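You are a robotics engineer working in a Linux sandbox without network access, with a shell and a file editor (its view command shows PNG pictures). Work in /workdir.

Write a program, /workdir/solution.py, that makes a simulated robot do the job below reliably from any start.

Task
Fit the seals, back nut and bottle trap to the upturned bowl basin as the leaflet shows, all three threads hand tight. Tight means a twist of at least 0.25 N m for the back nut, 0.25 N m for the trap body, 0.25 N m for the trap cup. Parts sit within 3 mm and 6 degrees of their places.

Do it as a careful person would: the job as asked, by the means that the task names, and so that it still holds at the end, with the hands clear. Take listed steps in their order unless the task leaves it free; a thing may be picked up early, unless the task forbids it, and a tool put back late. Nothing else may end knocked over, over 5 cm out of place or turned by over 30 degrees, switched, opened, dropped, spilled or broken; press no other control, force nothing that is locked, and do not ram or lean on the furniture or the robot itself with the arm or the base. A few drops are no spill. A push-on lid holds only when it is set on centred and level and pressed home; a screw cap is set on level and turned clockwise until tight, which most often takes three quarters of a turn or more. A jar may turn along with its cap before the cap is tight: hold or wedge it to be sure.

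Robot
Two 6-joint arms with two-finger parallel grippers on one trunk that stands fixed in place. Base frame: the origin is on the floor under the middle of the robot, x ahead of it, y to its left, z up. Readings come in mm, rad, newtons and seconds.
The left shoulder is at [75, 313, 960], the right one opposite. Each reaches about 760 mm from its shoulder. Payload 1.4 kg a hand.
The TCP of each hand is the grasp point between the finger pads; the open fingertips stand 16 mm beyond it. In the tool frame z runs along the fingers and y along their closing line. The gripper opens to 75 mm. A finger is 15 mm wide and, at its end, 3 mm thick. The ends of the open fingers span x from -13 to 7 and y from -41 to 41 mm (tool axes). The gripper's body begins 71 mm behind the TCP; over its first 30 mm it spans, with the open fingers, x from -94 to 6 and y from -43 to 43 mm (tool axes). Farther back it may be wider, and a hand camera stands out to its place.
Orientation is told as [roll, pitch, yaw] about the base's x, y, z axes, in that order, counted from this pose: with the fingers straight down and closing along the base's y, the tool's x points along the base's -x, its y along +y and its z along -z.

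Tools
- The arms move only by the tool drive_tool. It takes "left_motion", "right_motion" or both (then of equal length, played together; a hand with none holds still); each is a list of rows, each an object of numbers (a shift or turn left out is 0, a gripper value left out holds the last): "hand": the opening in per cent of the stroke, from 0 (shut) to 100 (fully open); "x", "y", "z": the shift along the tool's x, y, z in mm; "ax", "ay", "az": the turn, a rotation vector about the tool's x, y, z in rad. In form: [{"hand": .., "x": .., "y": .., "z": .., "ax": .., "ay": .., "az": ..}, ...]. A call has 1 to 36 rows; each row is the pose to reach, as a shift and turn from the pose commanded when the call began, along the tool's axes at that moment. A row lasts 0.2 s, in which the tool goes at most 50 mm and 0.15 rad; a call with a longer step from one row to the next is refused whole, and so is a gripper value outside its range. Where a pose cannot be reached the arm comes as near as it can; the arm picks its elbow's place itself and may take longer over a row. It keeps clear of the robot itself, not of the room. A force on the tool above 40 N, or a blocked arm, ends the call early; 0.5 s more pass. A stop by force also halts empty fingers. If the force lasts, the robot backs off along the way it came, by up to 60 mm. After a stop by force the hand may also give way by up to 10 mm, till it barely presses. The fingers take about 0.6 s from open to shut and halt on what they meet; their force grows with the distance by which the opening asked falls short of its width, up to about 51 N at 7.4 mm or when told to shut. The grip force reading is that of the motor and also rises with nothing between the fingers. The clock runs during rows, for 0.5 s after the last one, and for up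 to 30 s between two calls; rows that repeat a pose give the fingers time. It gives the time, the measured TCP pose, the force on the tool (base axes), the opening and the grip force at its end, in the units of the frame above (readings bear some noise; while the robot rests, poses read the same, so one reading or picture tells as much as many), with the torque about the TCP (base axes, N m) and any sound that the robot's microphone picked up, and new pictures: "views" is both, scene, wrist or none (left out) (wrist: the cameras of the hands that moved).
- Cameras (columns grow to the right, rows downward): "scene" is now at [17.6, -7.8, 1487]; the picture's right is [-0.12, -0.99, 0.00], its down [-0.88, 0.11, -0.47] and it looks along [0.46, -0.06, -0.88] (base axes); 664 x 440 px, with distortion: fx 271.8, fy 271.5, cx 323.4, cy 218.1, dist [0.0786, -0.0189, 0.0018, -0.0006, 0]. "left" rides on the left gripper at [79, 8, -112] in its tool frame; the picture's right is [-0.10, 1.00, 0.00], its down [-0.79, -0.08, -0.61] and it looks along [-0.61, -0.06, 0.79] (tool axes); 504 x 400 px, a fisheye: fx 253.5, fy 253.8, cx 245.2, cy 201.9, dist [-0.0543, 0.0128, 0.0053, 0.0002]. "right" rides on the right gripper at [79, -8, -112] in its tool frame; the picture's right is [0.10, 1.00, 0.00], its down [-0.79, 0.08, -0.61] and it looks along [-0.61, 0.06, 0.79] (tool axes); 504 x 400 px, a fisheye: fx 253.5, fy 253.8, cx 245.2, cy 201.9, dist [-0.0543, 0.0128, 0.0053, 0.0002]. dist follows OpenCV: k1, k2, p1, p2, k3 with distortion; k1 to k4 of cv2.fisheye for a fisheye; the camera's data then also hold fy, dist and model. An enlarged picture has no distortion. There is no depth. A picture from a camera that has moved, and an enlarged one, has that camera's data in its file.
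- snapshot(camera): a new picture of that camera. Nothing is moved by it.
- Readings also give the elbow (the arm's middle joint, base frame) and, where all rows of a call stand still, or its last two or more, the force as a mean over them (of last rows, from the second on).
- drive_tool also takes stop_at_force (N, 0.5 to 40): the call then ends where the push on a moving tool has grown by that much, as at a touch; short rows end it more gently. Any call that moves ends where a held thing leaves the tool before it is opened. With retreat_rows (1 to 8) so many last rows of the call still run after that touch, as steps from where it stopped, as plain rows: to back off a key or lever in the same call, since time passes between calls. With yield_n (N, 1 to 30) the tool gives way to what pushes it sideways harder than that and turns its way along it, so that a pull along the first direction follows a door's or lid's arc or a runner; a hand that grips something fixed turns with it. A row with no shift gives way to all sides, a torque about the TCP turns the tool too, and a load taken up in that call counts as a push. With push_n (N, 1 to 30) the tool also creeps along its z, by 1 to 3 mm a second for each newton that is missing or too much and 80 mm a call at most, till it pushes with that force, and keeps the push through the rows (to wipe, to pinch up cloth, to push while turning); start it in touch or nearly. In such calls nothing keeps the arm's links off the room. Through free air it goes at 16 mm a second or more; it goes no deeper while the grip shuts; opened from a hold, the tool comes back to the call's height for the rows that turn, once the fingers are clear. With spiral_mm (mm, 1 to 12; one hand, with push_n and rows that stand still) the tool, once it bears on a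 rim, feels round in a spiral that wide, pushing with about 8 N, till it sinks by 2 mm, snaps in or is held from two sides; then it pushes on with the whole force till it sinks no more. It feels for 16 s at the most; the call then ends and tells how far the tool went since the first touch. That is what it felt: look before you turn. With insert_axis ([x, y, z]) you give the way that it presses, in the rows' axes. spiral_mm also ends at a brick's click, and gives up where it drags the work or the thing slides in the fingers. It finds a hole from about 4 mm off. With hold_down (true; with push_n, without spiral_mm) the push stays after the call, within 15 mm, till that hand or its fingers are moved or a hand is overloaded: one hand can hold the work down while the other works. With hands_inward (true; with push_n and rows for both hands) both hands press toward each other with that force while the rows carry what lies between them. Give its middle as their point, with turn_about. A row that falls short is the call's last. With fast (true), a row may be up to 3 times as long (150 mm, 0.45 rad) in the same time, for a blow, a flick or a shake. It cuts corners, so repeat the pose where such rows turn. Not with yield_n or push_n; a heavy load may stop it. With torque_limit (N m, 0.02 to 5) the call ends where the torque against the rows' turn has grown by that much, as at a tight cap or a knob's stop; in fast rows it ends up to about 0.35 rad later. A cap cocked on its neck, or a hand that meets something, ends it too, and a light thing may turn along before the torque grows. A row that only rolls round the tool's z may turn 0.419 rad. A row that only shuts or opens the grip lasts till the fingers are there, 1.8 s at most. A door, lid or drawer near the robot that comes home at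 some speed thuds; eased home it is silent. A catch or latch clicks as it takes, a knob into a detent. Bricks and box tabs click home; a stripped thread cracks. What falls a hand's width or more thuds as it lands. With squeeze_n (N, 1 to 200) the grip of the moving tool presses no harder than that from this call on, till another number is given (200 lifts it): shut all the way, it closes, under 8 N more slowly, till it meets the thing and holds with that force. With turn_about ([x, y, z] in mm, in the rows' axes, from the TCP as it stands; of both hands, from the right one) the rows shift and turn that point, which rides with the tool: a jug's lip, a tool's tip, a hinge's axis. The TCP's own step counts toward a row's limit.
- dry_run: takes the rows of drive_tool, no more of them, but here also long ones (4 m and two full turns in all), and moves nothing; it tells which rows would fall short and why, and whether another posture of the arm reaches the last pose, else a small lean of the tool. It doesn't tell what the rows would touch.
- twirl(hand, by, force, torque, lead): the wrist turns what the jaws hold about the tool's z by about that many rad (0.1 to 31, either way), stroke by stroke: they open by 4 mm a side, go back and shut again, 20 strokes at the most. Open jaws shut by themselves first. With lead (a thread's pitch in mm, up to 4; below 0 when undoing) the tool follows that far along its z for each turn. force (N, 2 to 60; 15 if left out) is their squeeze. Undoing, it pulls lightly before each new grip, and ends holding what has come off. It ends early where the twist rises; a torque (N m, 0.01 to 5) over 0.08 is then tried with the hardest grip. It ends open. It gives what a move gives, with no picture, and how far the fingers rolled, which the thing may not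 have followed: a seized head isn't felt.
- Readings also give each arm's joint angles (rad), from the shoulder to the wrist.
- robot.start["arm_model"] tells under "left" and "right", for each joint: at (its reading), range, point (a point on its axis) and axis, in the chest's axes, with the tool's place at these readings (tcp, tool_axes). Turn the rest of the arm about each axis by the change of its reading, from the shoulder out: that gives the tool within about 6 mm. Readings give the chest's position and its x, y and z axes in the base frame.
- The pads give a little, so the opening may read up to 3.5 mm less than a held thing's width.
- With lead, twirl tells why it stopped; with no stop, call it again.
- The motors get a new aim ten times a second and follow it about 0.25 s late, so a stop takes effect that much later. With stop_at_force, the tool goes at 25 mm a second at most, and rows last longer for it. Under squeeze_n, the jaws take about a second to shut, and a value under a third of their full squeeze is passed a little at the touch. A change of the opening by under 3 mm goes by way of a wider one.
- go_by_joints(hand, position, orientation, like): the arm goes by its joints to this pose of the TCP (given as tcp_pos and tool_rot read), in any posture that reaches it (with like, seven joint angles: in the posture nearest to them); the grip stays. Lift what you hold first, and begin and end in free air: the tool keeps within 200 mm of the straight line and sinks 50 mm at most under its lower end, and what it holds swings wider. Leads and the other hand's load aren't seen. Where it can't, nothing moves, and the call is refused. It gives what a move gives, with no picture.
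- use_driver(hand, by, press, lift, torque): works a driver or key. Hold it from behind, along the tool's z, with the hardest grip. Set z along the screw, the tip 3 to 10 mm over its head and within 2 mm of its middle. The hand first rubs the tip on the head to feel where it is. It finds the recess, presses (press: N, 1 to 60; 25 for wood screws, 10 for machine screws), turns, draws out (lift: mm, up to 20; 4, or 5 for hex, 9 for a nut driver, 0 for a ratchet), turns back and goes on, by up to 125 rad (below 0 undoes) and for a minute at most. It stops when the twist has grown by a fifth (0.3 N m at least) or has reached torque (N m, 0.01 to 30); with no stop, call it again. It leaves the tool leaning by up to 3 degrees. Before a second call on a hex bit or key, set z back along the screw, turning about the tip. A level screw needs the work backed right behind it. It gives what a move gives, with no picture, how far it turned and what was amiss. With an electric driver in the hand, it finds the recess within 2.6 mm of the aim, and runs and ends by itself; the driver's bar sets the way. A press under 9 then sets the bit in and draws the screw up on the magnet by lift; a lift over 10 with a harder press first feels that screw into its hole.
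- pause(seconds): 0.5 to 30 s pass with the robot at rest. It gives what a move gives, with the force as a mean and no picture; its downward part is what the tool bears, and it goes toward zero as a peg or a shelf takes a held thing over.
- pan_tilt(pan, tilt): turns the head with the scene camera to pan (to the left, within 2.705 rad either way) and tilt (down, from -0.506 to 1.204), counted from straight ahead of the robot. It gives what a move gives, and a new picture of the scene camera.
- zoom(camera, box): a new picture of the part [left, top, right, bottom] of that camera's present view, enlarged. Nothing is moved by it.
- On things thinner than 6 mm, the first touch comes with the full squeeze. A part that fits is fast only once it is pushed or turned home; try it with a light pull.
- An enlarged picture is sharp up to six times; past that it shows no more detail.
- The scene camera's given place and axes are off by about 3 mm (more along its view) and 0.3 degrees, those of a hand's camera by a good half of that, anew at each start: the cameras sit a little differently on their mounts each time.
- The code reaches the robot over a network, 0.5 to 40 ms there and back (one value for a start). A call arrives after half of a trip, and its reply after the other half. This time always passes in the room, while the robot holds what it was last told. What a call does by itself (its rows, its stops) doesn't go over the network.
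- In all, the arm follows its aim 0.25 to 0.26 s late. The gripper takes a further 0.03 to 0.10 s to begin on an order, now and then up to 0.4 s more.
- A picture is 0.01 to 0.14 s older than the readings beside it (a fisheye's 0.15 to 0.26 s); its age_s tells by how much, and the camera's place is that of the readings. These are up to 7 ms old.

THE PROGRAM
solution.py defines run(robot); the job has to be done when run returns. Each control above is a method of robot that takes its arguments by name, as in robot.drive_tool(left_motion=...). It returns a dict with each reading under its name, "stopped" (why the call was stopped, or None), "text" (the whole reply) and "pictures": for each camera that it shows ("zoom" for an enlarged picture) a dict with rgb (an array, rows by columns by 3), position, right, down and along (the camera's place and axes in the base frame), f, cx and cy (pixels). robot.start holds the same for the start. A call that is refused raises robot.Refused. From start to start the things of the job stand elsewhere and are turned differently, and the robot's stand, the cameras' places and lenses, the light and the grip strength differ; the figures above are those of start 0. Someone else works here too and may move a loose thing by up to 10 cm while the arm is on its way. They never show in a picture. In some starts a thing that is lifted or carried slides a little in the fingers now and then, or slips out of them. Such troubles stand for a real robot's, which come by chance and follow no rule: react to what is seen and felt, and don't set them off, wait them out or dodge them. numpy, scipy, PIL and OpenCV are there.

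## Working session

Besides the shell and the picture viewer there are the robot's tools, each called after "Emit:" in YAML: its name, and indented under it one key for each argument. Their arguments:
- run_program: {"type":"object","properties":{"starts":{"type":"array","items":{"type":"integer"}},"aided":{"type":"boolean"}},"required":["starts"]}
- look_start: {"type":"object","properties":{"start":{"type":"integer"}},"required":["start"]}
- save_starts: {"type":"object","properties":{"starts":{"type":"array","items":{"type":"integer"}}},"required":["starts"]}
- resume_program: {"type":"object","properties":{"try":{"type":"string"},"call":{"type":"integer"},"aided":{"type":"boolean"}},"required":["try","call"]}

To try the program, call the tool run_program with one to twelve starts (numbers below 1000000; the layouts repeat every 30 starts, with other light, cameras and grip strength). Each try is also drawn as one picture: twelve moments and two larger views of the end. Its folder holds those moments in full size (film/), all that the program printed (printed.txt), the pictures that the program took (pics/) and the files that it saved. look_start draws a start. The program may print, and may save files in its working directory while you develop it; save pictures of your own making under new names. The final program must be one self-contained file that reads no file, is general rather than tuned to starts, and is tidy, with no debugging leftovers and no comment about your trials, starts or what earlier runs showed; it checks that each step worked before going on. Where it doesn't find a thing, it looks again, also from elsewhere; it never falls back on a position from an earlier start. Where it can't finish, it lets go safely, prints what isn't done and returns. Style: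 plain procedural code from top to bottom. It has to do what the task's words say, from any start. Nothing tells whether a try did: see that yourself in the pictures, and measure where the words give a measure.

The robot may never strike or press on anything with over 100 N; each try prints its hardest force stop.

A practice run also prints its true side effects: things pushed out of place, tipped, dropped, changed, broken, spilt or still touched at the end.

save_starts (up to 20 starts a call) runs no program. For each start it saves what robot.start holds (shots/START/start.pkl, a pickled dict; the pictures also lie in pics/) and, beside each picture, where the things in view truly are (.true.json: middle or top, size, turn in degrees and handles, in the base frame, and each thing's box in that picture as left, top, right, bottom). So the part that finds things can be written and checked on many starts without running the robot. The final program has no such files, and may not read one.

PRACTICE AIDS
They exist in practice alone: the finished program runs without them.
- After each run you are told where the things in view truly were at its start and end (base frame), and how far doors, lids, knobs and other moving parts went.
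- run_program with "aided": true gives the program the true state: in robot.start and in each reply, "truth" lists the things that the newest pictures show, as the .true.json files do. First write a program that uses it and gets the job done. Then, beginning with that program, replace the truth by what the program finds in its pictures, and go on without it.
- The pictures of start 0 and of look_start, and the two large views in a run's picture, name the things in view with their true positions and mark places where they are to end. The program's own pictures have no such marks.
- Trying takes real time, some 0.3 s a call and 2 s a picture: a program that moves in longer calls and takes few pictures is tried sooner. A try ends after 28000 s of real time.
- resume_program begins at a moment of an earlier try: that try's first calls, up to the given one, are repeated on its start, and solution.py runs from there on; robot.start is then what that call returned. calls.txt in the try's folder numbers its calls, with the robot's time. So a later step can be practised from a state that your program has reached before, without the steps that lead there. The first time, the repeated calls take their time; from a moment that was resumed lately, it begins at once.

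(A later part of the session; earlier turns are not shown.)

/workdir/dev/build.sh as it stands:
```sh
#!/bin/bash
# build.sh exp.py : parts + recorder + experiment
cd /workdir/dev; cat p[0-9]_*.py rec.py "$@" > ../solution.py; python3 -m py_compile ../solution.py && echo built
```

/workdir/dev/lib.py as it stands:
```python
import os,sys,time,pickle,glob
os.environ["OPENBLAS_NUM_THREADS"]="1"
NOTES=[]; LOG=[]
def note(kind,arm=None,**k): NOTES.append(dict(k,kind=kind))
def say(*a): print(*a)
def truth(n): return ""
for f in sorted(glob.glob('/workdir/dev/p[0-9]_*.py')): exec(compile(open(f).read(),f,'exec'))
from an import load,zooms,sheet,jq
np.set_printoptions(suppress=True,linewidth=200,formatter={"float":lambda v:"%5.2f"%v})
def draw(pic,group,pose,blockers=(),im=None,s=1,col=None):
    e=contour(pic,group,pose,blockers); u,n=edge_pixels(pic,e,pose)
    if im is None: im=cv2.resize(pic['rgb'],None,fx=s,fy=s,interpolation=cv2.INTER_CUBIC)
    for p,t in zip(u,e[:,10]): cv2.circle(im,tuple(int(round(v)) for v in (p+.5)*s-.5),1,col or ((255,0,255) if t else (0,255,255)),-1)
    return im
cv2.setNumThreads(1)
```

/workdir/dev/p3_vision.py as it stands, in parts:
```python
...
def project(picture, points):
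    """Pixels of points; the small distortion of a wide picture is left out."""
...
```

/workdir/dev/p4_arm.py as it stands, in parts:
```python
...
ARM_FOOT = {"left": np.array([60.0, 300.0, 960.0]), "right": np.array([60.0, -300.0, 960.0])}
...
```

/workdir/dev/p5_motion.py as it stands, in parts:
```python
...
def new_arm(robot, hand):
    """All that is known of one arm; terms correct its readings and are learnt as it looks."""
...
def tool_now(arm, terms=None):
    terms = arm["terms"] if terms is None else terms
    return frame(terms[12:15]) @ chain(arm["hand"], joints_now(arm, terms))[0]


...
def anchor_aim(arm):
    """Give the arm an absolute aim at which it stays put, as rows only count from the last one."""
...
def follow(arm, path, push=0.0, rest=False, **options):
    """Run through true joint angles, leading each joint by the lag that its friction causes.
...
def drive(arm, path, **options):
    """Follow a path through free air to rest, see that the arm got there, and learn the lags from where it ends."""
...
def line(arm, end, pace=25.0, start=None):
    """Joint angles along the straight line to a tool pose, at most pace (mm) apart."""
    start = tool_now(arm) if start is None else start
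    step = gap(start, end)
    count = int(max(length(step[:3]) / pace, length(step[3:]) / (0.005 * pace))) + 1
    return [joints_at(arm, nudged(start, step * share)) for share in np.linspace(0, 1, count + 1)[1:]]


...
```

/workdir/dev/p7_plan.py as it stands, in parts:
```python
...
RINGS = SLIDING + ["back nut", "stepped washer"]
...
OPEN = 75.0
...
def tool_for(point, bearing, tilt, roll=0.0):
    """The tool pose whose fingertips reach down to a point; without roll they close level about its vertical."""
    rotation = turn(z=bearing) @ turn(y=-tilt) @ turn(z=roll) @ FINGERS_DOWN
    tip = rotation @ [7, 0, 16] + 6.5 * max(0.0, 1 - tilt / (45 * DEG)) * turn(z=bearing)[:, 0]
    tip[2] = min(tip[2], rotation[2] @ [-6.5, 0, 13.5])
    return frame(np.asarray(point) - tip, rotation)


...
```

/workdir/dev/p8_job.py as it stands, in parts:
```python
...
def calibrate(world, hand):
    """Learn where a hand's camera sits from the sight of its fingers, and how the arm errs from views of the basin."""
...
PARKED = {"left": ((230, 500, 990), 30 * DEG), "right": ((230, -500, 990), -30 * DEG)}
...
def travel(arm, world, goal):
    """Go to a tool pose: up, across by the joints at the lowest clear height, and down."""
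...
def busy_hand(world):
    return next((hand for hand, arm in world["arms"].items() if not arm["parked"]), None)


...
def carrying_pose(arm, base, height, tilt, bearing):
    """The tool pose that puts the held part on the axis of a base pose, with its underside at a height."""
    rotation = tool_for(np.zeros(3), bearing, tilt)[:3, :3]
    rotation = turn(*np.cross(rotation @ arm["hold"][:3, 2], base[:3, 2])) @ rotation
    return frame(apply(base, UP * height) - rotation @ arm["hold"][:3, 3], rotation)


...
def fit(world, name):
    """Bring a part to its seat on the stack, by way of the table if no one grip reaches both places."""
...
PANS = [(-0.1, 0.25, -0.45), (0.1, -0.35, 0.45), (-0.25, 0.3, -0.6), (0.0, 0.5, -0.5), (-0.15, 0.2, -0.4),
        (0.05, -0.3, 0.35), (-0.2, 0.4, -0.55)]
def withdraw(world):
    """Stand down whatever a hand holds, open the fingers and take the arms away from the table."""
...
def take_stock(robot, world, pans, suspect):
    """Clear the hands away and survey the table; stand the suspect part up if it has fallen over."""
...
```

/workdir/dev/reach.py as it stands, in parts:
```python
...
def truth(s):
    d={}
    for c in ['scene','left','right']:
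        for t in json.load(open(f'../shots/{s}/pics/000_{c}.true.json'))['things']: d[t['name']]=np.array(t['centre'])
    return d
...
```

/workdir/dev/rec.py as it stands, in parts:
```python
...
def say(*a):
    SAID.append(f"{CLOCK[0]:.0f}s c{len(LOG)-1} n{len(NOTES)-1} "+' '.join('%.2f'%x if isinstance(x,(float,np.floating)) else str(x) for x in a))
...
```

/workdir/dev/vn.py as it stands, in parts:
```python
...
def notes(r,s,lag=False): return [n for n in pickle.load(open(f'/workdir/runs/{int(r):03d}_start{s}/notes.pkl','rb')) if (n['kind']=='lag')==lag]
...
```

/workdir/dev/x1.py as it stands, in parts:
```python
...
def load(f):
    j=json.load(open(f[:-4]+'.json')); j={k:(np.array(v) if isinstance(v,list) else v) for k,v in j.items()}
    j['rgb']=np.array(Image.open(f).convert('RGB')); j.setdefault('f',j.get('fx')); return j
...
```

```bash
cd /workdir/dev; cat > e14.py <<'E'
# experiment: let parts go at a random point of the carry, then recover them with the normal code
def job(robot):
    world = {"arms": {hand: new_arm(robot, hand) for hand in ARM_FOOT}, "fitted": {}, "loose": {}, "at stack": None,
             "ribs": 0.0, "board": np.zeros((0, 4)), "shunned": None}
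    for arm in world["arms"].values():
        anchor_aim(arm); drive(arm, line(arm, tool_for(*PARKED[arm["hand"]], 0.0), 45), grip=OPEN)
    take_stock(robot, world, PANS[0], 'right'); calibrate(world,'left'); calibrate(world,'right')
    rng=np.random.default_rng(int(robot.start['right_tcp_pos'][0]*10)); G=globals(); _drive=drive; S={}
    class Done(Exception): pass
    def cut(arm,path,**o):
        G['drive']=_drive; k=int(rng.uniform(.15,.8)*len(path)); _send=send
        def s2(arm,aims,**o):
            G['send']=_send; real=robot.drive_tool
            def d2(**kw):
                del robot.drive_tool
                for r in kw[arm['hand']+'_motion'][-6:]: r['hand']=100.0
                return real(**kw)
            robot.drive_tool=d2; return _send(arm,aims,**o)
        G['send']=s2
        try: follow(arm,path[:min(k+2,30)],rest=True)
        except RuntimeError: pass
        robot.pause(seconds=4); robot.snapshot(camera='scene'); S['at']=truth(S['name'])
        say('## dropped',S['name'],k,len(path),tool_now(arm)[:3,3],S['at'])
        raise RuntimeError('dropped')
    def put(arm,world,tilt,bearing):
        if S['dropped']: raise Done
        S['dropped']=True; top={'dip tube':172,'cup seal':198,'trap cup':198}.get(arm['load'],116)
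        G['drive']=cut; travel(arm,world,carrying_pose(arm,world['basin'],top+22,tilt,bearing))
    G['put_on']=put
    def seat(*a): raise RuntimeError('not seen')
    G['check_seat']=seat
    names=[str(n) for n in rng.choice(RINGS,2,replace=False)]+['trap body','dip tube','trap cup']
    for name in names:
        S.update(name=name,dropped=False,at=None); f=0; log=[]
        while f<4:
            try:
                if f or name!=names[0]: take_stock(robot,world,PANS[f],name if f else None)
                fit(world,name)
            except Done: log.append('OK'); break
            except (RuntimeError,ValueError,robot.Refused) as e:
                say('## trouble',name,e); f+=1
                if str(e)!='dropped': log.append(str(e)[:34])
                world["shunned"] = busy_hand(world) if f > 1 else None
        world['shunned']=None
        say('## RESULT',name,S['at'],log, '' if log[-1:]==['OK'] else truth(name))
    withdraw(world)
E
./build.sh e14.py
```

```text
built
```

Emit:
run_program:
  starts: [2010,2011,2012,2014,2016,2018,2020,2022,2025,2027]
  aided: true

```text
start 2010: the program ran to its end; ended at 1006 s after 578 calls; force stops 0; side effects: none; picture: runs/042_start2010/film.png
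truly, at the start (base frame, mm): thick seal middle [587.0, 323.0, 729.0], turned 126.0 degrees; slip washer middle [469.0, 298.0, 742.0], turned -93.0 degrees; stepped washer middle [465.0, 223.0, 745.0], turned -93.0 degrees; dip tube middle [516.0, -248.0, 756.0], turned 88.0 degrees; cup seal middle [461.0, 148.0, 742.0], turned -93.0 degrees; back nut middle [639.0, 197.0, 731.0], turned 86.0 degrees; trap body middle [376.0, -239.0, 758.0], turned -27.0 degrees; trap cup middle [466.0, -436.0, 751.0], turned 5.0 degrees; washer board middle [465.0, 223.0, 732.0], turned -93.0 degrees; bowl basin middle [535.0, -50.0, 782.0], turned -90.0 degrees
truly, at the end (base frame, mm): thick seal middle [587.0, 323.0, 729.0], turned 126.0 degrees; slip washer middle [385.0, 353.0, 727.0], turned -33.0 degrees; stepped washer middle [596.0, 129.0, 730.0], turned -50.0 degrees; dip tube middle [383.0, -390.0, 756.0], turned -127.0 degrees; cup seal middle [461.0, 148.0, 742.0], turned -93.0 degrees; back nut middle [639.0, 197.0, 731.0], turned 86.0 degrees; trap body middle [373.0, -145.0, 758.0], turned 114.0 degrees; trap cup middle [412.0, -316.0, 751.0], turned -175.0 degrees

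start 2011: the program ran to its end; ended at 1021 s after 573 calls; force stops 0; side effects: none; picture: runs/042_start2011/film.png
truly, at the start (base frame, mm): thick seal middle [693.0, 251.0, 729.0], turned 141.0 degrees; slip washer middle [438.0, 249.0, 742.0], turned -80.0 degrees; stepped washer middle [451.0, 175.0, 745.0], turned -80.0 degrees; dip tube middle [648.0, -455.0, 756.0], turned -11.0 degrees; cup seal middle [464.0, 102.0, 742.0], turned -80.0 degrees; back nut middle [355.0, -138.0, 731.0], turned -86.0 degrees; trap body middle [461.0, -448.0, 758.0], turned 115.0 degrees; trap cup middle [578.0, -390.0, 751.0], turned -117.0 degrees; bowl basin middle [535.0, -150.0, 782.0], turned -90.0 degrees; washer board middle [451.0, 175.0, 732.0], turned -80.0 degrees
truly, at the end (base frame, mm): thick seal middle [693.0, 251.0, 729.0], turned 141.0 degrees; slip washer middle [353.0, 148.0, 727.0], turned -42.0 degrees; stepped washer middle [451.0, 175.0, 745.0], turned -80.0 degrees; dip tube middle [359.0, -422.0, 756.0], turned -53.0 degrees; cup seal middle [423.0, -4.0, 727.0], turned -24.0 degrees; back nut middle [355.0, -138.0, 731.0], turned -86.0 degrees; trap body middle [337.0, -275.0, 758.0], turned 62.0 degrees; trap cup middle [346.0, -519.0, 751.0], turned -65.0 degrees

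start 2012: the program ran to its end; ended at 1014 s after 809 calls; force stops 0; side effects: none; picture: runs/042_start2012/film.png
truly, at the start (base frame, mm): thick seal middle [550.0, 207.0, 729.0], turned 109.0 degrees; slip washer middle [435.0, 193.0, 742.0], turned -96.0 degrees; stepped washer middle [427.0, 118.0, 745.0], turned -96.0 degrees; dip tube middle [491.0, -416.0, 756.0], turned -31.0 degrees; cup seal middle [419.0, 43.0, 742.0], turned -96.0 degrees; back nut middle [597.0, 13.0, 731.0], turned -120.0 degrees; trap body middle [488.0, -611.0, 758.0], turned 56.0 degrees; trap cup middle [751.0, -444.0, 751.0], turned 53.0 degrees; bowl basin middle [535.0, -200.0, 782.0], turned -90.0 degrees; washer board middle [427.0, 118.0, 732.0], turned -96.0 degrees
truly, at the end (base frame, mm): thick seal middle [382.0, -104.0, 729.0], turned 59.0 degrees; slip washer middle [541.0, -87.0, 750.0], turned -125.0 degrees; stepped washer middle [427.0, 118.0, 745.0], turned -96.0 degrees; dip tube middle [354.0, -254.0, 756.0], turned 87.0 degrees; cup seal middle [419.0, 43.0, 742.0], turned -96.0 degrees; back nut middle [597.0, 13.0, 731.0], turned -120.0 degrees; trap body middle [415.0, -621.0, 758.0], turned 56.0 degrees; trap cup middle [869.0, -455.0, 751.0], turned 121.0 degrees

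start 2014: the program ran to its end; ended at 867 s after 513 calls; force stops 0; side effects: none; picture: runs/042_start2014/film.png
truly, at the start (base frame, mm): thick seal middle [613.0, 222.0, 729.0], turned 76.0 degrees; slip washer middle [390.0, 255.0, 742.0], turned -53.0 degrees; stepped washer middle [436.0, 195.0, 745.0], turned -53.0 degrees; dip tube middle [546.0, -258.0, 756.0], turned 0.0 degrees; cup seal middle [481.0, 136.0, 742.0], turned -53.0 degrees; back nut middle [632.0, 125.0, 731.0], turned -50.0 degrees; trap body middle [484.0, -354.0, 758.0], turned -1.0 degrees; trap cup middle [350.0, -338.0, 751.0], turned 154.0 degrees; washer board middle [436.0, 195.0, 732.0], turned -53.0 degrees; bowl basin middle [535.0, -100.0, 782.0], turned -90.0 degrees
truly, at the end (base frame, mm): thick seal middle [613.0, 223.0, 729.0], turned 75.0 degrees; slip washer middle [390.0, 255.0, 742.0], turned -53.0 degrees; stepped washer middle [528.0, 273.0, 730.0], turned -53.0 degrees; dip tube middle [669.0, -242.0, 739.0], turned 53.0 degrees; cup seal middle [421.0, 63.0, 727.0], turned 44.0 degrees; back nut middle [632.0, 125.0, 731.0], turned -50.0 degrees; trap body middle [349.0, -451.0, 758.0], turned -149.0 degrees; trap cup middle [477.0, -279.0, 754.0], turned -139.0 degrees

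start 2016: the program ran to its end; ended at 804 s after 480 calls; force stops 0; side effects: none; picture: runs/042_start2016/film.png
truly, at the start (base frame, mm): thick seal middle [647.0, 118.0, 729.0], turned 129.0 degrees; slip washer middle [467.0, 194.0, 742.0], turned -93.0 degrees; stepped washer middle [463.0, 119.0, 745.0], turned -93.0 degrees; dip tube middle [437.0, -342.0, 756.0], turned -98.0 degrees; cup seal middle [459.0, 45.0, 742.0], turned -93.0 degrees; back nut middle [562.0, 218.0, 731.0], turned 82.0 degrees; trap body middle [428.0, -545.0, 758.0], turned -10.0 degrees; trap cup middle [678.0, -361.0, 751.0], turned 64.0 degrees; washer board middle [463.0, 119.0, 732.0], turned -93.0 degrees
truly, at the end (base frame, mm): thick seal middle [414.0, -245.0, 729.0], turned 99.0 degrees; slip washer middle [467.0, 194.0, 742.0], turned -93.0 degrees; stepped washer middle [463.0, 119.0, 745.0], turned -93.0 degrees; dip tube middle [536.0, -317.0, 748.0], turned -98.0 degrees; cup seal middle [459.0, 45.0, 742.0], turned -93.0 degrees; back nut middle [524.0, -320.0, 731.0], turned 50.0 degrees; trap body middle [422.0, -454.0, 758.0], turned -1.0 degrees; trap cup middle [479.0, -482.0, 753.0], turned 8.0 degrees

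start 2018: the program ran to its end; ended at 711 s after 449 calls; force stops 0; side effects: none; picture: runs/042_start2018/film.png
truly, at the start (base frame, mm): thick seal middle [715.0, 174.0, 729.0], turned -74.0 degrees; slip washer middle [575.0, 309.0, 742.0], turned -103.0 degrees; stepped washer middle [558.0, 236.0, 745.0], turned -103.0 degrees; dip tube middle [438.0, -467.0, 756.0], turned 45.0 degrees; cup seal middle [541.0, 162.0, 742.0], turned -103.0 degrees; back nut middle [438.0, 223.0, 731.0], turned -127.0 degrees; trap body middle [479.0, -330.0, 758.0], turned 71.0 degrees; trap cup middle [621.0, -327.0, 751.0], turned -42.0 degrees; bowl basin middle [585.0, -100.0, 782.0], turned -90.0 degrees
truly, at the end (base frame, mm):

start 2020: the program ran to its end; ended at 741 s after 473 calls; force stops 0; side effects: none; picture: runs/042_start2020/film.png
truly, at the start (base frame, mm): thick seal middle [557.0, 237.0, 729.0], turned -32.0 degrees; slip washer middle [364.0, 186.0, 742.0], turned -84.0 degrees; stepped washer middle [372.0, 112.0, 745.0], turned -84.0 degrees; dip tube middle [566.0, -576.0, 756.0], turned -81.0 degrees; cup seal middle [380.0, 37.0, 742.0], turned -84.0 degrees; back nut middle [669.0, 86.0, 731.0], turned 125.0 degrees; trap body middle [541.0, -482.0, 758.0], turned 88.0 degrees; trap cup middle [637.0, -430.0, 751.0], turned 104.0 degrees; washer board middle [372.0, 112.0, 732.0], turned -84.0 degrees; bowl basin middle [535.0, -150.0, 782.0], turned -90.0 degrees
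truly, at the end (base frame, mm): thick seal middle [489.0, 245.0, 729.0], turned -32.0 degrees; slip washer middle [364.0, 186.0, 742.0], turned -84.0 degrees; stepped washer middle [487.0, 111.0, 730.0], turned -98.0 degrees; dip tube middle [524.0, -421.0, 756.0], turned -57.0 degrees; cup seal middle [380.0, 37.0, 742.0], turned -84.0 degrees; back nut middle [669.0, 86.0, 731.0], turned 125.0 degrees; trap body middle [442.0, -484.0, 758.0], turned 77.0 degrees; trap cup middle [561.0, -349.0, 751.0], turned -161.0 degrees

start 2022: the program ran to its end; ended at 705 s after 437 calls; force stops 0; side effects: none; picture: runs/042_start2022/film.png
truly, at the start (base frame, mm): thick seal middle [370.0, 80.0, 729.0], turned -21.0 degrees; slip washer middle [487.0, 300.0, 742.0], turned -85.0 degrees; stepped washer middle [493.0, 225.0, 745.0], turned -85.0 degrees; dip tube middle [497.0, -279.0, 756.0], turned 85.0 degrees; cup seal middle [499.0, 151.0, 742.0], turned -85.0 degrees; back nut middle [384.0, 177.0, 731.0], turned 134.0 degrees; trap body middle [453.0, -368.0, 758.0], turned 40.0 degrees; trap cup middle [483.0, -482.0, 751.0], turned -38.0 degrees; bowl basin middle [535.0, -100.0, 782.0], turned -90.0 degrees; washer board middle [493.0, 225.0, 732.0], turned -85.0 degrees
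truly, at the end (base frame, mm): thick seal middle [370.0, 80.0, 729.0], turned -21.0 degrees; slip washer middle [487.0, 300.0, 742.0], turned -85.0 degrees; stepped washer middle [391.0, 281.0, 730.0], turned -6.0 degrees; dip tube middle [348.0, -629.0, 756.0], turned -30.0 degrees; cup seal middle [499.0, 151.0, 742.0], turned -85.0 degrees; back nut middle [382.0, -31.0, 731.0], turned 100.0 degrees; trap body middle [378.0, -374.0, 758.0], turned 40.0 degrees; trap cup middle [428.0, -491.0, 751.0], turned -58.0 degrees

start 2025: the program ran to its end; ended at 632 s after 335 calls; force stops 0; side effects: none; picture: runs/042_start2025/film.png
truly, at the start (base frame, mm): thick seal middle [678.0, 240.0, 729.0], turned -136.0 degrees; slip washer middle [399.0, 327.0, 742.0], turned -87.0 degrees; stepped washer middle [404.0, 252.0, 745.0], turned -87.0 degrees; dip tube middle [437.0, -289.0, 756.0], turned 164.0 degrees; cup seal middle [408.0, 177.0, 742.0], turned -87.0 degrees; back nut middle [564.0, 130.0, 731.0], turned 3.0 degrees; trap body middle [518.0, -420.0, 758.0], turned 37.0 degrees; trap cup middle [510.0, -279.0, 751.0], turned -100.0 degrees; bowl basin middle [535.0, -50.0, 782.0], turned -90.0 degrees; washer board middle [404.0, 252.0, 732.0], turned -87.0 degrees
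truly, at the end (base frame, mm): thick seal middle [587.0, 242.0, 729.0], turned -146.0 degrees; slip washer middle [399.0, 327.0, 742.0], turned -87.0 degrees; stepped washer middle [525.0, 277.0, 730.0], turned -37.0 degrees; dip tube middle [393.0, -205.0, 756.0], turned -78.0 degrees; cup seal middle [408.0, 177.0, 742.0], turned -87.0 degrees; back nut middle [564.0, 130.0, 731.0], turned 3.0 degrees; trap body middle [479.0, -381.0, 758.0], turned 58.0 degrees; trap cup middle [411.0, -280.0, 751.0], turned 10.0 degrees; washer board middle [404.0, 252.0, 732.0], turned -87.0 degrees

start 2027: the program ran to its end; ended at 721 s after 395 calls; force stops 0; side effects: none; picture: runs/042_start2027/film.png
truly, at the start (base frame, mm): thick seal middle [763.0, 285.0, 729.0], turned 71.0 degrees; slip washer middle [465.0, 325.0, 742.0], turned -98.0 degrees; stepped washer middle [454.0, 251.0, 745.0], turned -98.0 degrees; dip tube middle [502.0, -290.0, 756.0], turned 68.0 degrees; cup seal middle [443.0, 177.0, 742.0], turned -98.0 degrees; back nut middle [590.0, 195.0, 731.0], turned -63.0 degrees; trap body middle [409.0, -413.0, 758.0], turned -105.0 degrees; trap cup middle [588.0, -274.0, 751.0], turned -66.0 degrees; bowl basin middle [535.0, -50.0, 782.0], turned -90.0 degrees; washer board middle [454.0, 251.0, 732.0], turned -98.0 degrees
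truly, at the end (base frame, mm): thick seal middle [404.0, 68.0, 729.0], turned 50.0 degrees; slip washer middle [367.0, 344.0, 727.0], turned -143.0 degrees; stepped washer middle [454.0, 251.0, 745.0], turned -98.0 degrees; dip tube middle [708.0, -231.0, 739.0], turned -38.0 degrees; cup seal middle [443.0, 177.0, 742.0], turned -98.0 degrees; back nut middle [590.0, 195.0, 731.0], turned -63.0 degrees; trap body middle [452.0, -388.0, 751.0], turned 13.0 degrees; trap cup middle [526.0, -281.0, 751.0], turned -66.0 degrees; washer board middle [454.0, 251.0, 732.0], turned -98.0 degrees
```

```bash
cd /workdir; cp dev/bak24/solution.py solution.py; for d in runs/042_*; do grep "## RESULT" $d/trace.txt | sed "s/^/${d:14} /; s/## RESULT//" | cut -c1-230; done
```

```text
2010 116s c61 n15  slip washer T[475.0, 299.0] z15 yaw-93 tilt0 ['OK'] 
2010 214s c123 n26  stepped washer T[586.0, 215.0] z0 yaw-60 tilt0 ['OK'] 
2010 518s c298 n53  trap body T[639.0, -234.0] z0 yaw42 tilt180 ["it isn't where it lay", 'OK'] 
2010 756s c433 n75  dip tube T[589.0, -294.0] z-5 yaw13 tilt90 ['OK'] 
2010 979s c565 n96  trap cup T[571.0, -471.0] z0 yaw139 tilt180 ['OK'] 
2011 151s c91 n19  cup seal T[505.0, 35.0] z0 yaw-84 tilt0 ['stopped in row 4 (right hand): the', 'OK'] 
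2011 248s c148 n29  slip washer T[558.0, 65.0] z0 yaw-84 tilt0 ['OK'] 
2011 491s c272 n50  trap body T[441.0, -329.0] z-11 yaw-46 tilt90 ['OK'] 
2011 741s c422 n72  dip tube T[671.0, -391.0] z-1 yaw-17 tilt90 ["it isn't where it lay", 'OK'] 
2011 997s c560 n92  trap cup T[747.0, -402.0] z-9 yaw-94 tilt90 ['OK'] 
2012 150s c153 n22  slip washer T[541.0, -87.0] z-6 yaw-125 tilt60 ['not seen', 'not seen', 'not seen'] T[541.0, -87.0] z-6 yaw-125 tilt60
2012 310s c276 n39  thick seal T[365.0, -209.0] z0 yaw59 tilt0 ['OK'] 
2012 535s c437 n59  trap body T[489.0, -612.0] z0 yaw56 tilt0 ['the fingers missed it', 'OK'] 
2012 805s c637 n84  dip tube T[544.0, -411.0] z-4 yaw45 tilt90 ["it isn't where it lay", 'OK'] 
2012 1005s c804 n104  trap cup T[869.0, -455.0] z0 yaw121 tilt180 ["it isn't where it lay", 'not seen', "it isn't where it lay"] T[869.0, -455.0] z0 yaw121 tilt180
2014 166s c92 n21  cup seal T[528.0, 54.0] z0 yaw-56 tilt0 ['the fingers missed it', 'OK'] 
2014 264s c146 n31  stepped washer T[558.0, 169.0] z0 yaw-13 tilt0 ['OK'] 
2014 478s c263 n50  trap body T[609.0, -262.0] z-11 yaw109 tilt90 ['OK'] 
2014 660s c381 n67  dip tube None ["it isn't where it lay", "it isn't where it lay", "it isn't where it lay", "it isn't where it lay"] T[669.0, -242.0] z-2 yaw53 tilt90
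2014 856s c508 n88  trap cup T[477.0, -279.0] z-11 yaw-139 tilt90 ['the fingers missed it', "it isn't where it lay", "it isn't where it lay"] T[477.0, -279.0] z-11 yaw-139 tilt90
2016 183s c99 n18  thick seal T[419.0, -145.0] z0 yaw109 tilt0 ['OK'] 
2016 319s c173 n31  back nut T[417.0, -144.0] z0 yaw50 tilt0 ['OK'] 
2016 409s c227 n41  trap body T[433.0, -548.0] z0 yaw-10 tilt0 ['OK'] 
2016 615s c352 n61  dip tube T[536.0, -317.0] z-3 yaw-98 tilt73 ["it isn't where it lay", "it isn't where it lay", "it isn't where it lay"] T[536.0, -317.0] z-3 yaw-98 tilt73
2016 795s c475 n80  trap cup T[479.0, -482.0] z-12 yaw8 tilt90 ['not seen', "it isn't where it lay", "it isn't where it lay"] T[479.0, -482.0] z-12 yaw8 tilt90
2018 110s c68 n15  cup seal T[543.0, 163.0] z15 yaw-103 tilt0 ['OK'] 
2018 256s c152 n29  slip washer T[621.0, 59.0] z0 yaw71 tilt180 ['OK'] 
2018 344s c211 n39  trap body T[488.0, -331.0] z0 yaw70 tilt0 ['OK'] 
2018 601s c365 n61  dip tube T[462.0, -357.0] z-5 yaw-137 tilt90 ['OK'] 
2018 700s c447 n73  trap cup T[621.0, -327.0] z0 yaw-42 tilt0 old ['it has fallen over where neither a', 'it has fallen over where neither a', 'it has fallen over where neither a'] T[621.0, -327.0] z0 yaw-42 tilt0 old
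2020 122s c68 n20  thick seal T[560.0, 238.0] z0 yaw-32 tilt0 ['OK'] 
2020 220s c126 n34  stepped washer T[374.0, 109.0] z15 yaw-78 tilt0 ['OK'] 
2020 386s c233 n54  trap body T[543.0, -483.0] z0 yaw88 tilt0 ["it isn't where it lay", 'OK'] 
2020 548s c339 n74  dip tube T[595.0, -459.0] z0 yaw-68 tilt0 ["it isn't where it lay", 'OK'] 
2020 715s c460 n95  trap cup T[612.0, -273.0] z0 yaw128 tilt0 ["it isn't where it lay", 'OK'] 
2022 116s c60 n15  stepped washer T[496.0, 226.0] z15 yaw-85 tilt0 ['OK'] 
2022 234s c135 n28  back nut T[425.0, 123.0] z0 yaw129 tilt0 ['OK'] 
2022 355s c207 n41  trap body T[455.0, -369.0] z0 yaw40 tilt0 ['OK'] 
2022 563s c342 n62  dip tube T[561.0, -274.0] z-2 yaw95 tilt90 ['OK'] 
2022 681s c424 n75  trap cup T[480.0, -482.0] z0 yaw-38 tilt0 ['OK'] 
2025 121s c60 n15  thick seal T[688.0, 240.0] z0 yaw-136 tilt0 ['OK'] 
2025 206s c108 n25  stepped washer T[406.0, 252.0] z15 yaw-87 tilt0 ['OK'] 
2025 296s c159 n35  trap body T[553.0, -330.0] z0 yaw48 tilt0 ['OK'] 
2025 509s c269 n55  dip tube T[524.0, -198.0] z-3 yaw-23 tilt90 ['OK'] 
2025 603s c322 n65  trap cup T[512.0, -278.0] z0 yaw-100 tilt0 ['OK'] 
2027 154s c74 n18  thick seal T[643.0, 103.0] z0 yaw60 tilt0 ['OK'] 
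2027 238s c122 n28  slip washer T[472.0, 327.0] z15 yaw-98 tilt0 ['OK'] 
2027 361s c194 n41  trap body T[479.0, -347.0] z0 yaw-87 tilt0 ['OK'] 
2027 576s c308 n62  dip tube T[566.0, -193.0] z-4 yaw9 tilt90 ["it isn't where it lay", "it isn't where it lay", "it isn't where it lay"] T[566.0, -193.0] z-4 yaw9 tilt90
2027 696s c382 n76  trap cup T[591.0, -282.0] z0 yaw-66 tilt0 ['OK'] 
```

```bash
cd /workdir; cat dev/vn.py | head -30; show(){ awk -v a=$2 -v b=$3 '{t=$1+0} t>=a&&t<=b' runs/042_start$1/trace.txt | grep -E "closer|turn over|part |grip|trouble|survey" | sed -E 's/survey [^]]*\] .*(('"$4"')[a-z ]* [0-9]+ -?[0-9]+ h-?[0-9]+ q[0-9.]+).*\|.*/sv \1/; s/survey .*\|/sv none/; s/\[[0-9. ]{40,}\]//' | cut -c1-150; echo; }; show 2014 700 860 "trap cup"; show 2016 665 800 "trap cup"; show 2027 400 580 "dip tube"
```

```text
# vn.py run start out idx... : show notes (with overlay)
from lib import *
def notes(r,s,lag=False): return [n for n in pickle.load(open(f'/workdir/runs/{int(r):03d}_start{s}/notes.pkl','rb')) if (n['kind']=='lag')==lag]
def render(n,over=True):
    pic=n['pic']; im=pic['rgb'].copy()
    if over and 'seen' in n:
        B=[({'tint':'plain','opening':n['opening']},n['tool'])] if 'tool' in n else []
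        G=stack_group({'fitted':n['fitted']}) if n['kind']=='stack' else [(SHAPES[n['name']],frame())]
        im=draw(pic,G,n['seen'],B)
        if n['kind']=='fitted': im=draw(pic,stack_group({'fitted':n['fitted']}),n['stack'],B+[(G[0][0],n['seen'])],im,col=(0,255,0))
    cv2.putText(im,f"{n.get('i')} {n['kind']} {n.get('name',n.get('tag',''))} {n.get('q',0):.2f}",(4,16),0,.55,(255,255,0),2)
    return im
if __name__=='__main__':
    N=notes(sys.argv[1],sys.argv[2])
    for i,n in enumerate(N): n['i']=i
    if len(sys.argv)==3: print(' '.join(f"{i}{n['kind'][:2]}:{n.get('name',n.get('tag',''))[:7]}" for i,n in enumerate(N))); sys.exit()
    ids=sys.argv[3:]
    ims=[render(N[int(a.rstrip('r'))],not a.endswith('r')) for a in ids]
    sheet(ims,'a.png',3 if len(ims)<=9 else 4,1 if len(ims)<=6 else .8 if len(ims)<=9 else .7)
708s c422 n75 sv trap cup on its side 388 -699 h-62 q0.52
716s c430 n76 sv trap cup on its side 388 -699 h-62 q0.52
726s c436 n77 sv trap cup on its side 388 -699 h-62 q0.52
744s c438 n77 # closer trap cup on its side trap cup on its side [0.23 0.31 0.27 0.34 0.35 0.22 0.30 0.22] T[350.0, -338.0] z0 yaw154 tilt0
744s c438 n77 ## trouble trap cup it isn't where it lay
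754s c451 n79 sv none {'trap cup': 0.61, 'trap cup on its side': 0.55, 'trap cup upside down': 0.52}
763s c456 n80 sv trap cup 369 -474 h0 q0.43
771s c464 n81 sv trap cup on its side 412 -700 h-58 q0.50
784s c466 n81 # closer trap cup on its side trap cup on its side [0.23 0.31 0.29 0.34 0.36 0.22 0.31 0.21] T[350.0, -338.0] z0 yaw154 tilt0
784s c466 n81 ## trouble trap cup it isn't where it lay
793s c477 n83 sv none {'trap cup': 0.68, 'trap cup on its side': 0.56, 'trap cup upside down': 0.51}
801s c484 n84 sv trap cup 351 -335 h0 q0.68
813s c493 n85 sv trap cup 351 -335 h0 q0.68
831s c496 n85 # closer trap cup trap cup [0.79 0.44 0.47 0.61 0.53 0.43 0.51 0.57] T[350.0, -338.0] z0 yaw154 tilt0
836s c498 n86   part trap cup [-1.18 -0.52 4.51] [0.10 0.66 -0.00] 0.82 T[350.0, -338.0] z0 yaw154 tilt0
838s c500 n87   part trap cup [2.74 -3.54 -2.13] [1.70 -0.35 -0.01] 0.64 T[350.0, -338.0] z0 yaw154 tilt0
844s c503 n87   grip 55.30 58.60
856s c508 n88 ## trouble trap cup dropped

666s c403 n69 sv trap cup on its side 399 -713 h-62 q0.51
680s c405 n69 # closer trap cup on its side trap cup on its side [0.19 0.28 0.19 0.19 0.33 0.18 0.29 0.19] T[678.0, -361.0] z0 yaw64 tilt0
680s c405 n69 ## trouble trap cup it isn't where it lay
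690s c418 n71 sv trap cup on its side 669 -357 h68 q0.66
699s c424 n72 sv trap cup on its side 669 -357 h68 q0.66
708s c433 n73 sv trap cup on its side 667 -358 h69 q0.70
723s c435 n73 # closer trap cup on its side trap cup [0.80 0.49 0.49 0.40 0.43 0.46 0.37 0.55] T[678.0, -361.0] z0 yaw64 tilt0
727s c437 n74   part trap cup [-0.49 3.02 -0.72] [-0.43 0.00 -0.00] 0.74 T[678.0, -361.0] z0 yaw64 tilt0
729s c439 n75   part trap cup [-1.51 1.38 -0.28] [-0.01 0.34 -0.00] 0.71 T[678.0, -361.0] z0 yaw64 tilt0
735s c442 n75   grip 56.00 54.60
746s c447 n76 ## trouble trap cup dropped
757s c459 n78 sv trap cup on its side 484 -493 h-170 q0.56
767s c466 n79 sv none {'trap cup': 0.56, 'trap cup on its side': 0.66, 'trap cup upside down': 0.56}
782s c473 n80 sv trap cup on its side 419 -720 h-58 q0.51
795s c475 n80 # closer trap cup on its side trap cup on its side [0.20 0.30 0.20 0.33 0.33 0.18 0.29 0.20] T[479.0, -482.0] z-12 yaw8 tilt90
795s c475 n80 ## trouble trap cup it isn't where it lay

401s c221 n45   part dip tube [0.21 -0.35 -1.36] [0.11 -0.43 -0.00] 0.99 T[502.0, -290.0] z0 yaw68 tilt0
403s c223 n46   part dip tube [-0.59 -0.41 -0.22] [-0.11 0.10 -0.00] 1.00 T[502.0, -290.0] z0 yaw68 tilt0
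410s c227 n46   grip 27.00 57.00
421s c232 n47 ## trouble dip tube dropped
432s c243 n49 sv dip tube on its side 579 -192 h-170 q0.70
442s c250 n50 sv dip tube on its side 579 -196 h-170 q0.75
453s c254 n51 sv dip tube on its side 579 -196 h-170 q0.75
471s c257 n51 # closer dip tube on its side dip tube on its side [0.38 0.82 0.35 0.30 0.88 0.38 0.31] T[566.0, -193.0] z-4 yaw9 tilt90
471s c257 n51 # turn over dip tube on its side right 0.20 [42.00 90.54 0.00 -50.00] [380.00 -140.00 729.78]
476s c259 n52   part dip tube on its side [-0.25 0.77 -1.09] [-0.00 -0.00 0.16] 0.76 None
479s c261 n53   part dip tube on its side [-1.67 3.19 -0.21] [-2.18 -0.32 -1.80] 0.55 None
479s c261 n53 ## trouble dip tube it isn't where it lay
493s c275 n55 sv dip tube on its side 579 -195 h-170 q0.75
503s c280 n56 sv dip tube on its side 579 -195 h-170 q0.75
520s c283 n56 # closer dip tube on its side dip tube on its side [0.40 0.74 0.41 0.37 0.87 0.40 0.32] T[566.0, -193.0] z-4 yaw9 tilt90
520s c283 n56 # turn over dip tube on its side right 0.10 [48.00 90.56 0.00 -50.00] [380.00 -140.00 729.77]
526s c285 n57   part dip tube on its side [0.52 1.51 -1.61] [-0.67 -0.11 -0.40] 0.66 None
528s c287 n58   part dip tube on its side [-6.17 -2.97 -1.81] [-0.63 -0.31 8.20] 0.44 None
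528s c287 n58 ## trouble dip tube it isn't where it lay
542s c299 n60 sv dip tube on its side 579 -193 h-170 q0.71
552s c303 n61 sv dip tube on its side 579 -193 h-170 q0.71
569s c306 n61 # closer dip tube on its side dip tube on its side [0.37 0.81 0.37 0.38 0.90 0.35 0.38] T[566.0, -193.0] z-4 yaw9 tilt90
569s c306 n61 # turn over dip tube on its side right 0.10 [54.00 90.71 0.00 -50.00] [380.00 -140.00 729.85]
576s c308 n62   part dip tube on its side [-7.38 18.94 -16.75] [-0.08 -0.01 -7.48] 0.46 None
576s c308 n62 ## trouble dip tube it isn't where it lay
```

```bash
cd /workdir; cat > dev/show.sh <<'E'
awk -v a=$3 -v b=$4 '{t=$1+0} t>=a&&t<=b' /workdir/runs/$1_start$2/trace.txt | grep -E "closer|turn over|part |grip|trouble|survey" | sed -E 's/survey [^]]*\] .*(('"$5"')[a-z ]* [0-9]+ -?[0-9]+ h-?[0-9]+ q[0-9.]+).*\|.*/sv \1/; s/survey .*\|/sv none/; s/ c[0-9]+ / /' | cut -c1-150; echo
E
sh dev/show.sh 042 2018 660 680 "trap cup";  sh dev/show.sh 042 2014 540 600 "dip tube"; grep -h "turn over.*ends" runs/042_*/trace.txt | cut -c1-140; grep -h -B3 "trouble.*isn't where" runs/042_start{2010,2011,2020}/trace.txt | grep -E "closer|part " | cut -c1-150;  grep -h -B4 -E "trouble.*(missed|stopped in)" runs/042_start{2011,2012,2014}/trace.txt | grep -E "part |grip|trouble" | cut -c1-170
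```

```text
666s n68 sv trap cup on its side 785 -374 h46 q0.65
677s n69 sv trap cup on its side 785 -374 h46 q0.65
677s n69 ## trouble trap cup it has fallen over where neither arm can take it

543s n58 sv dip tube on its side 403 -742 h-151 q0.51
553s n59 sv dip tube on its side 403 -742 h-151 q0.51
570s n59 # closer dip tube on its side dip tube [0.50 0.26 0.42 0.26 0.29 0.37 0.27] T[669.0, -242.0] z-2 yaw53 tilt90
570s n59 ## trouble dip tube it isn't where it lay
580s n61 sv none {'dip tube': 0.49, 'dip tube on its side': 0.53}
589s n62 sv none {'dip tube': 0.49, 'dip tube on its side': 0.64}

578s c326 n57 # turn over dip tube by its ends right 0.52 [42.00 -25.65 -0.00 40.00] [345.00 -455.00 719.54]
436s c271 n47 # turn over dip tube by its ends right 0.38 [0.00 43.46 0.00 -60.00] [415.00 -175.00 723.49]
259s c154 n30   part trap body [-16.22 -16.61 15.09] [0.43 0.09 -0.00] 0.22 T[418.0, -316.0] z0 yaw-38 tilt0
642s c364 n62 # closer dip tube on its side dip tube on its side [0.28 0.30 0.25 0.33 0.31 0.24 0.30] T[415.0, -525.0] z-3 yaw-144 tilt90
340s c207 n48 # closer trap body on its side trap body on its side [0.34 0.48 0.27 0.49 0.54 0.46 0.35 0.42] T[543.0, -483.0] z0 yaw88 tilt0
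500s c309 n68   part dip tube on its side [5.51 -22.83 -25.71] [0.02 0.20 -0.41] 0.51 None
667s c429 n89   part trap cup on its side [-4.82 -9.58 -13.24] [-0.05 -0.01 -0.39] 0.41 None
103s c60 n13   part cup seal [-2.63 0.06 -0.34] [-0.10 0.20 0.00] 0.78 T[505.0, 35.0] z0 yaw-84 tilt0
105s c62 n14   part cup seal [0.06 0.80 0.12] [0.31 -0.04 -0.00] 0.79 T[505.0, 35.0] z0 yaw-84 tilt0
111s c66 n14 ## trouble cup seal stopped in row 4 (right hand): the held thing left the tool; the commanded pose is now the measured one
457s c385 n51   part trap body on its side [5.69 4.92 25.92] [-0.01 0.72 0.61] 0.66 None
459s c387 n52   part trap body on its side [7.55 3.93 4.06] [-0.12 0.66 -0.01] 0.65 None
467s c391 n52   grip 0.20 33.10
467s c391 n52 ## trouble trap body the fingers missed it
112s c58 n15   part cup seal [-0.34 2.09 -1.17] [0.03 0.26 0.00] 0.86 T[528.0, 54.0] z0 yaw-56 tilt0
114s c60 n16   part cup seal [-0.19 -0.88 0.16] [0.07 -0.04 0.00] 0.95 T[528.0, 54.0] z0 yaw-56 tilt0
122s c65 n16   grip 0.00 44.80
122s c65 n16 ## trouble cup seal the fingers missed it
690s c407 n72   part trap cup [5.91 -4.39 -36.20] [0.11 -0.24 0.00] 0.56 T[350.0, -338.0] z0 yaw154 tilt0
693s c409 n73   part trap cup [2.65 6.02 6.78] [0.26 -0.21 0.00] 0.44 T[350.0, -338.0] z0 yaw154 tilt0
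697s c411 n73   grip 29.10 59.40
697s c411 n73 ## trouble trap cup the fingers missed it
```

```bash
cd /workdir; sh dev/show.sh 042 2020 295 345 "trap body"; sh dev/show.sh 042 2012 420 458 "trap body"; python3 - <<'E'
import pickle,numpy as np
from PIL import Image, ImageDraw
o=Image.new('RGB',(1250,250))
for c,(s,i) in enumerate(((2012,51),(2020,68),(2020,89),(2014,72),(2027,58))):
    n=[n for n in pickle.load(open(f'runs/042_start{s}/notes.pkl','rb'))][i]
    im=Image.fromarray(n['pic']['rgb']).resize((250,250)).rotate(180); ImageDraw.Draw(im).text((3,3),f'{s} {i} {n["name"]} {np.round(n["seen"][:3,3])}',fill=(255,0,0)); o.paste(im,(250*c,0))
o.save('dev/tr1.png')
E
```

```text
304s n47 sv trap body 553 -489 h-0 q0.79
317s n48 sv trap body on its side 258 -499 h-65 q0.95
340s n48 # closer trap body on its side trap body on its side [0.34 0.48 0.27 0.49 0.54 0.46 0.35 0.42] T[543.0, -483.0] z0 yaw88 tilt0
340s n48 ## trouble trap body it isn't where it lay

422s n50 sv trap body on its side 243 -579 h-69 q0.86
447s n50 # closer trap body on its side trap body on its side [0.33 0.55 0.25 0.28 0.45 0.39 0.31 0.41] T[489.0, -612.0] z0 yaw56 tilt0
447s n50 # turn over trap body on its side right 0.72 [-42.00 16.66 90.00 -90.00] [345.00 -420.00 717.42]
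457s n51   part trap body on its side [5.69 4.92 25.92] [-0.01 0.72 0.61] 0.66 None
```

View /workdir/dev/tr1.png

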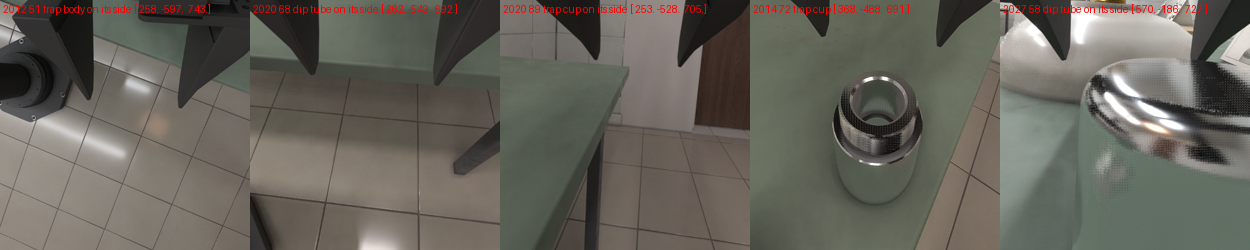

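```bash
cd /workdir; python3 - <<'E'
import pickle,numpy as np,sys
sys.path.insert(0,'/workdir/dev/bak24')
from solution import project
from PIL import Image, ImageDraw
o=Image.new('RGB',(1328,440))
for c,(s,i,p) in enumerate(((2020,48,(258,-499,750)),(2012,50,(243,-579,750)))):
    v=pickle.load(open(f'runs/042_start{s}/notes.pkl','rb'))[i]['view']
    im=v['rgb'].astype(float)
    for k,col in (('bare',(0,255,0)),('large',(0,0,255)),('small',(255,0,0))): im[v[k]>0]=im[v[k]>0]*.7+np.array(col)*.3
    im=Image.fromarray(np.uint8(im)); u,w=project(v,np.array(p,float)); ImageDraw.Draw(im).ellipse((u-8,w-8,u+8,w+8),outline=(255,255,0)); print(u,w); o.paste(im,(664*c,0))
o.save('dev/tr1.png')
E
grep -n "def contour" -A32 dev/p3_vision.py | tail -22; grep -n "def refine" -A40 dev/p3_vision.py | tail -34
```

```text
611.2239156452218 421.3056116032752
610.2652084324304 418.67892302168235
80-        edges = shape_edges(shape, apply(inverse(place), eye))
81-        points = apply(place, edges[:, :3])
82-        pixels = project(picture, points)
83-        keep = ((pixels > 4) & (pixels < [width - 5, height - 5])).all(1)
84-        keep[keep] = ~blocked(things, points[keep], unit(eye - points[keep]))
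85-        edges, points = edges[keep], points[keep]
86-        alike = [thing for thing in things if thing[0]["tint"] == shape["tint"]]
87-        tinted = edges[:, 6:9].any(1) & ~blocked(alike, points, unit(points - eye))
88-        weights = edges[:, 9] * np.where(tinted | (shape["tint"] == "plain"), 1.0, 0.4)
89-        tint = np.where(tinted, list(TINTS).index(shape["tint"]), 0)
90-        axes = placing[:3, :3].T
91-        rows.append(np.c_[apply(placing, edges[:, :3]), edges[:, 3:6] @ axes, edges[:, 6:9] @ axes, weights, tint])
92-    return np.vstack(rows)
93-
94-
95-def edge_pixels(picture, edges, pose):
96-    """Pixels of the edges and their normals in the picture, pointing out of the shape."""
97-    points = apply(pose, edges[:, :3])
98-    tangents, outward = edges[:, 3:6] @ pose[:3, :3].T, edges[:, 6:9] @ pose[:3, :3].T
99-    across = unit(np.cross(tangents, points - picture["position"]))
100-    across *= np.where((across * outward).sum(1) < 0, -1, 1)[:, None]
101-    pixels, ahead, aside = project(picture, np.array([points, points + 0.1 * tangents, points + 0.1 * across]))
202-        if stage in (0, 4):
203-            edges = contour(picture, group, pose, blockers)
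204-        if len(edges) < 25:
205-            return pose, 0.0, np.zeros((6, 6))
206-        pixels, normals = edge_pixels(picture, edges, pose)
207-        offsets, clarity = measure_edges(smooth, edges, pixels, normals, window)
208-        moved = project(picture, np.array([apply(nudged(pose, delta), edges[:, :3]) for delta in deltas]))
209-        slopes = ((moved - pixels) * normals).sum(2).T / deltas.diagonal()
210-        step = np.zeros(6)
211-        for _ in range(4):
212-            misses = offsets - slopes @ step
213-            weights = edges[:, 9] * clarity / (1 + (misses / (0.3 * window)) ** 2)
214-            firmness = slopes.T @ (slopes * weights[:, None]) / 4
215-            pull = slopes.T @ (weights * offsets) / 4 + gap(pose, guess) / doubt ** 2
216-            step = np.linalg.solve(firmness + np.diag(doubt ** -2), pull)
217-        pose = nudged(pose, step)
218-    hits = np.minimum(1, clarity / 0.6) / (1 + (misses / max(0.8, 0.25 * per_mm)) ** 4)
219-    return pose, np.average(hits, weights=edges[:, 9]), firmness
220-
221-
222-def locate(picture, group, guess, spread, slant, blockers=(), spin=0.0):
223-    """Find a group within spread (mm), slant and spin (rad) of a guess.
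224-
225-    Gives its pose, the share of its edges that the picture bears out, and the firmness
226-    (inverse covariance) of the pose.
227-    """
228-    edges = contour(picture, group, guess, blockers)
229-    if len(edges) < 25:
230-        return guess, 0.0, np.zeros((6, 6))
231-    doubt = np.array([spread, spread, spread, slant, slant, max(spin, 0.02)])
232-    trials = search(picture, edges, guess, spread, slant, spin)
233-    fits = [refine(picture, group, trial, guess, doubt, blockers) for trial in trials]
234-    return max(fits, key=lambda entry: entry[1])
235-
```

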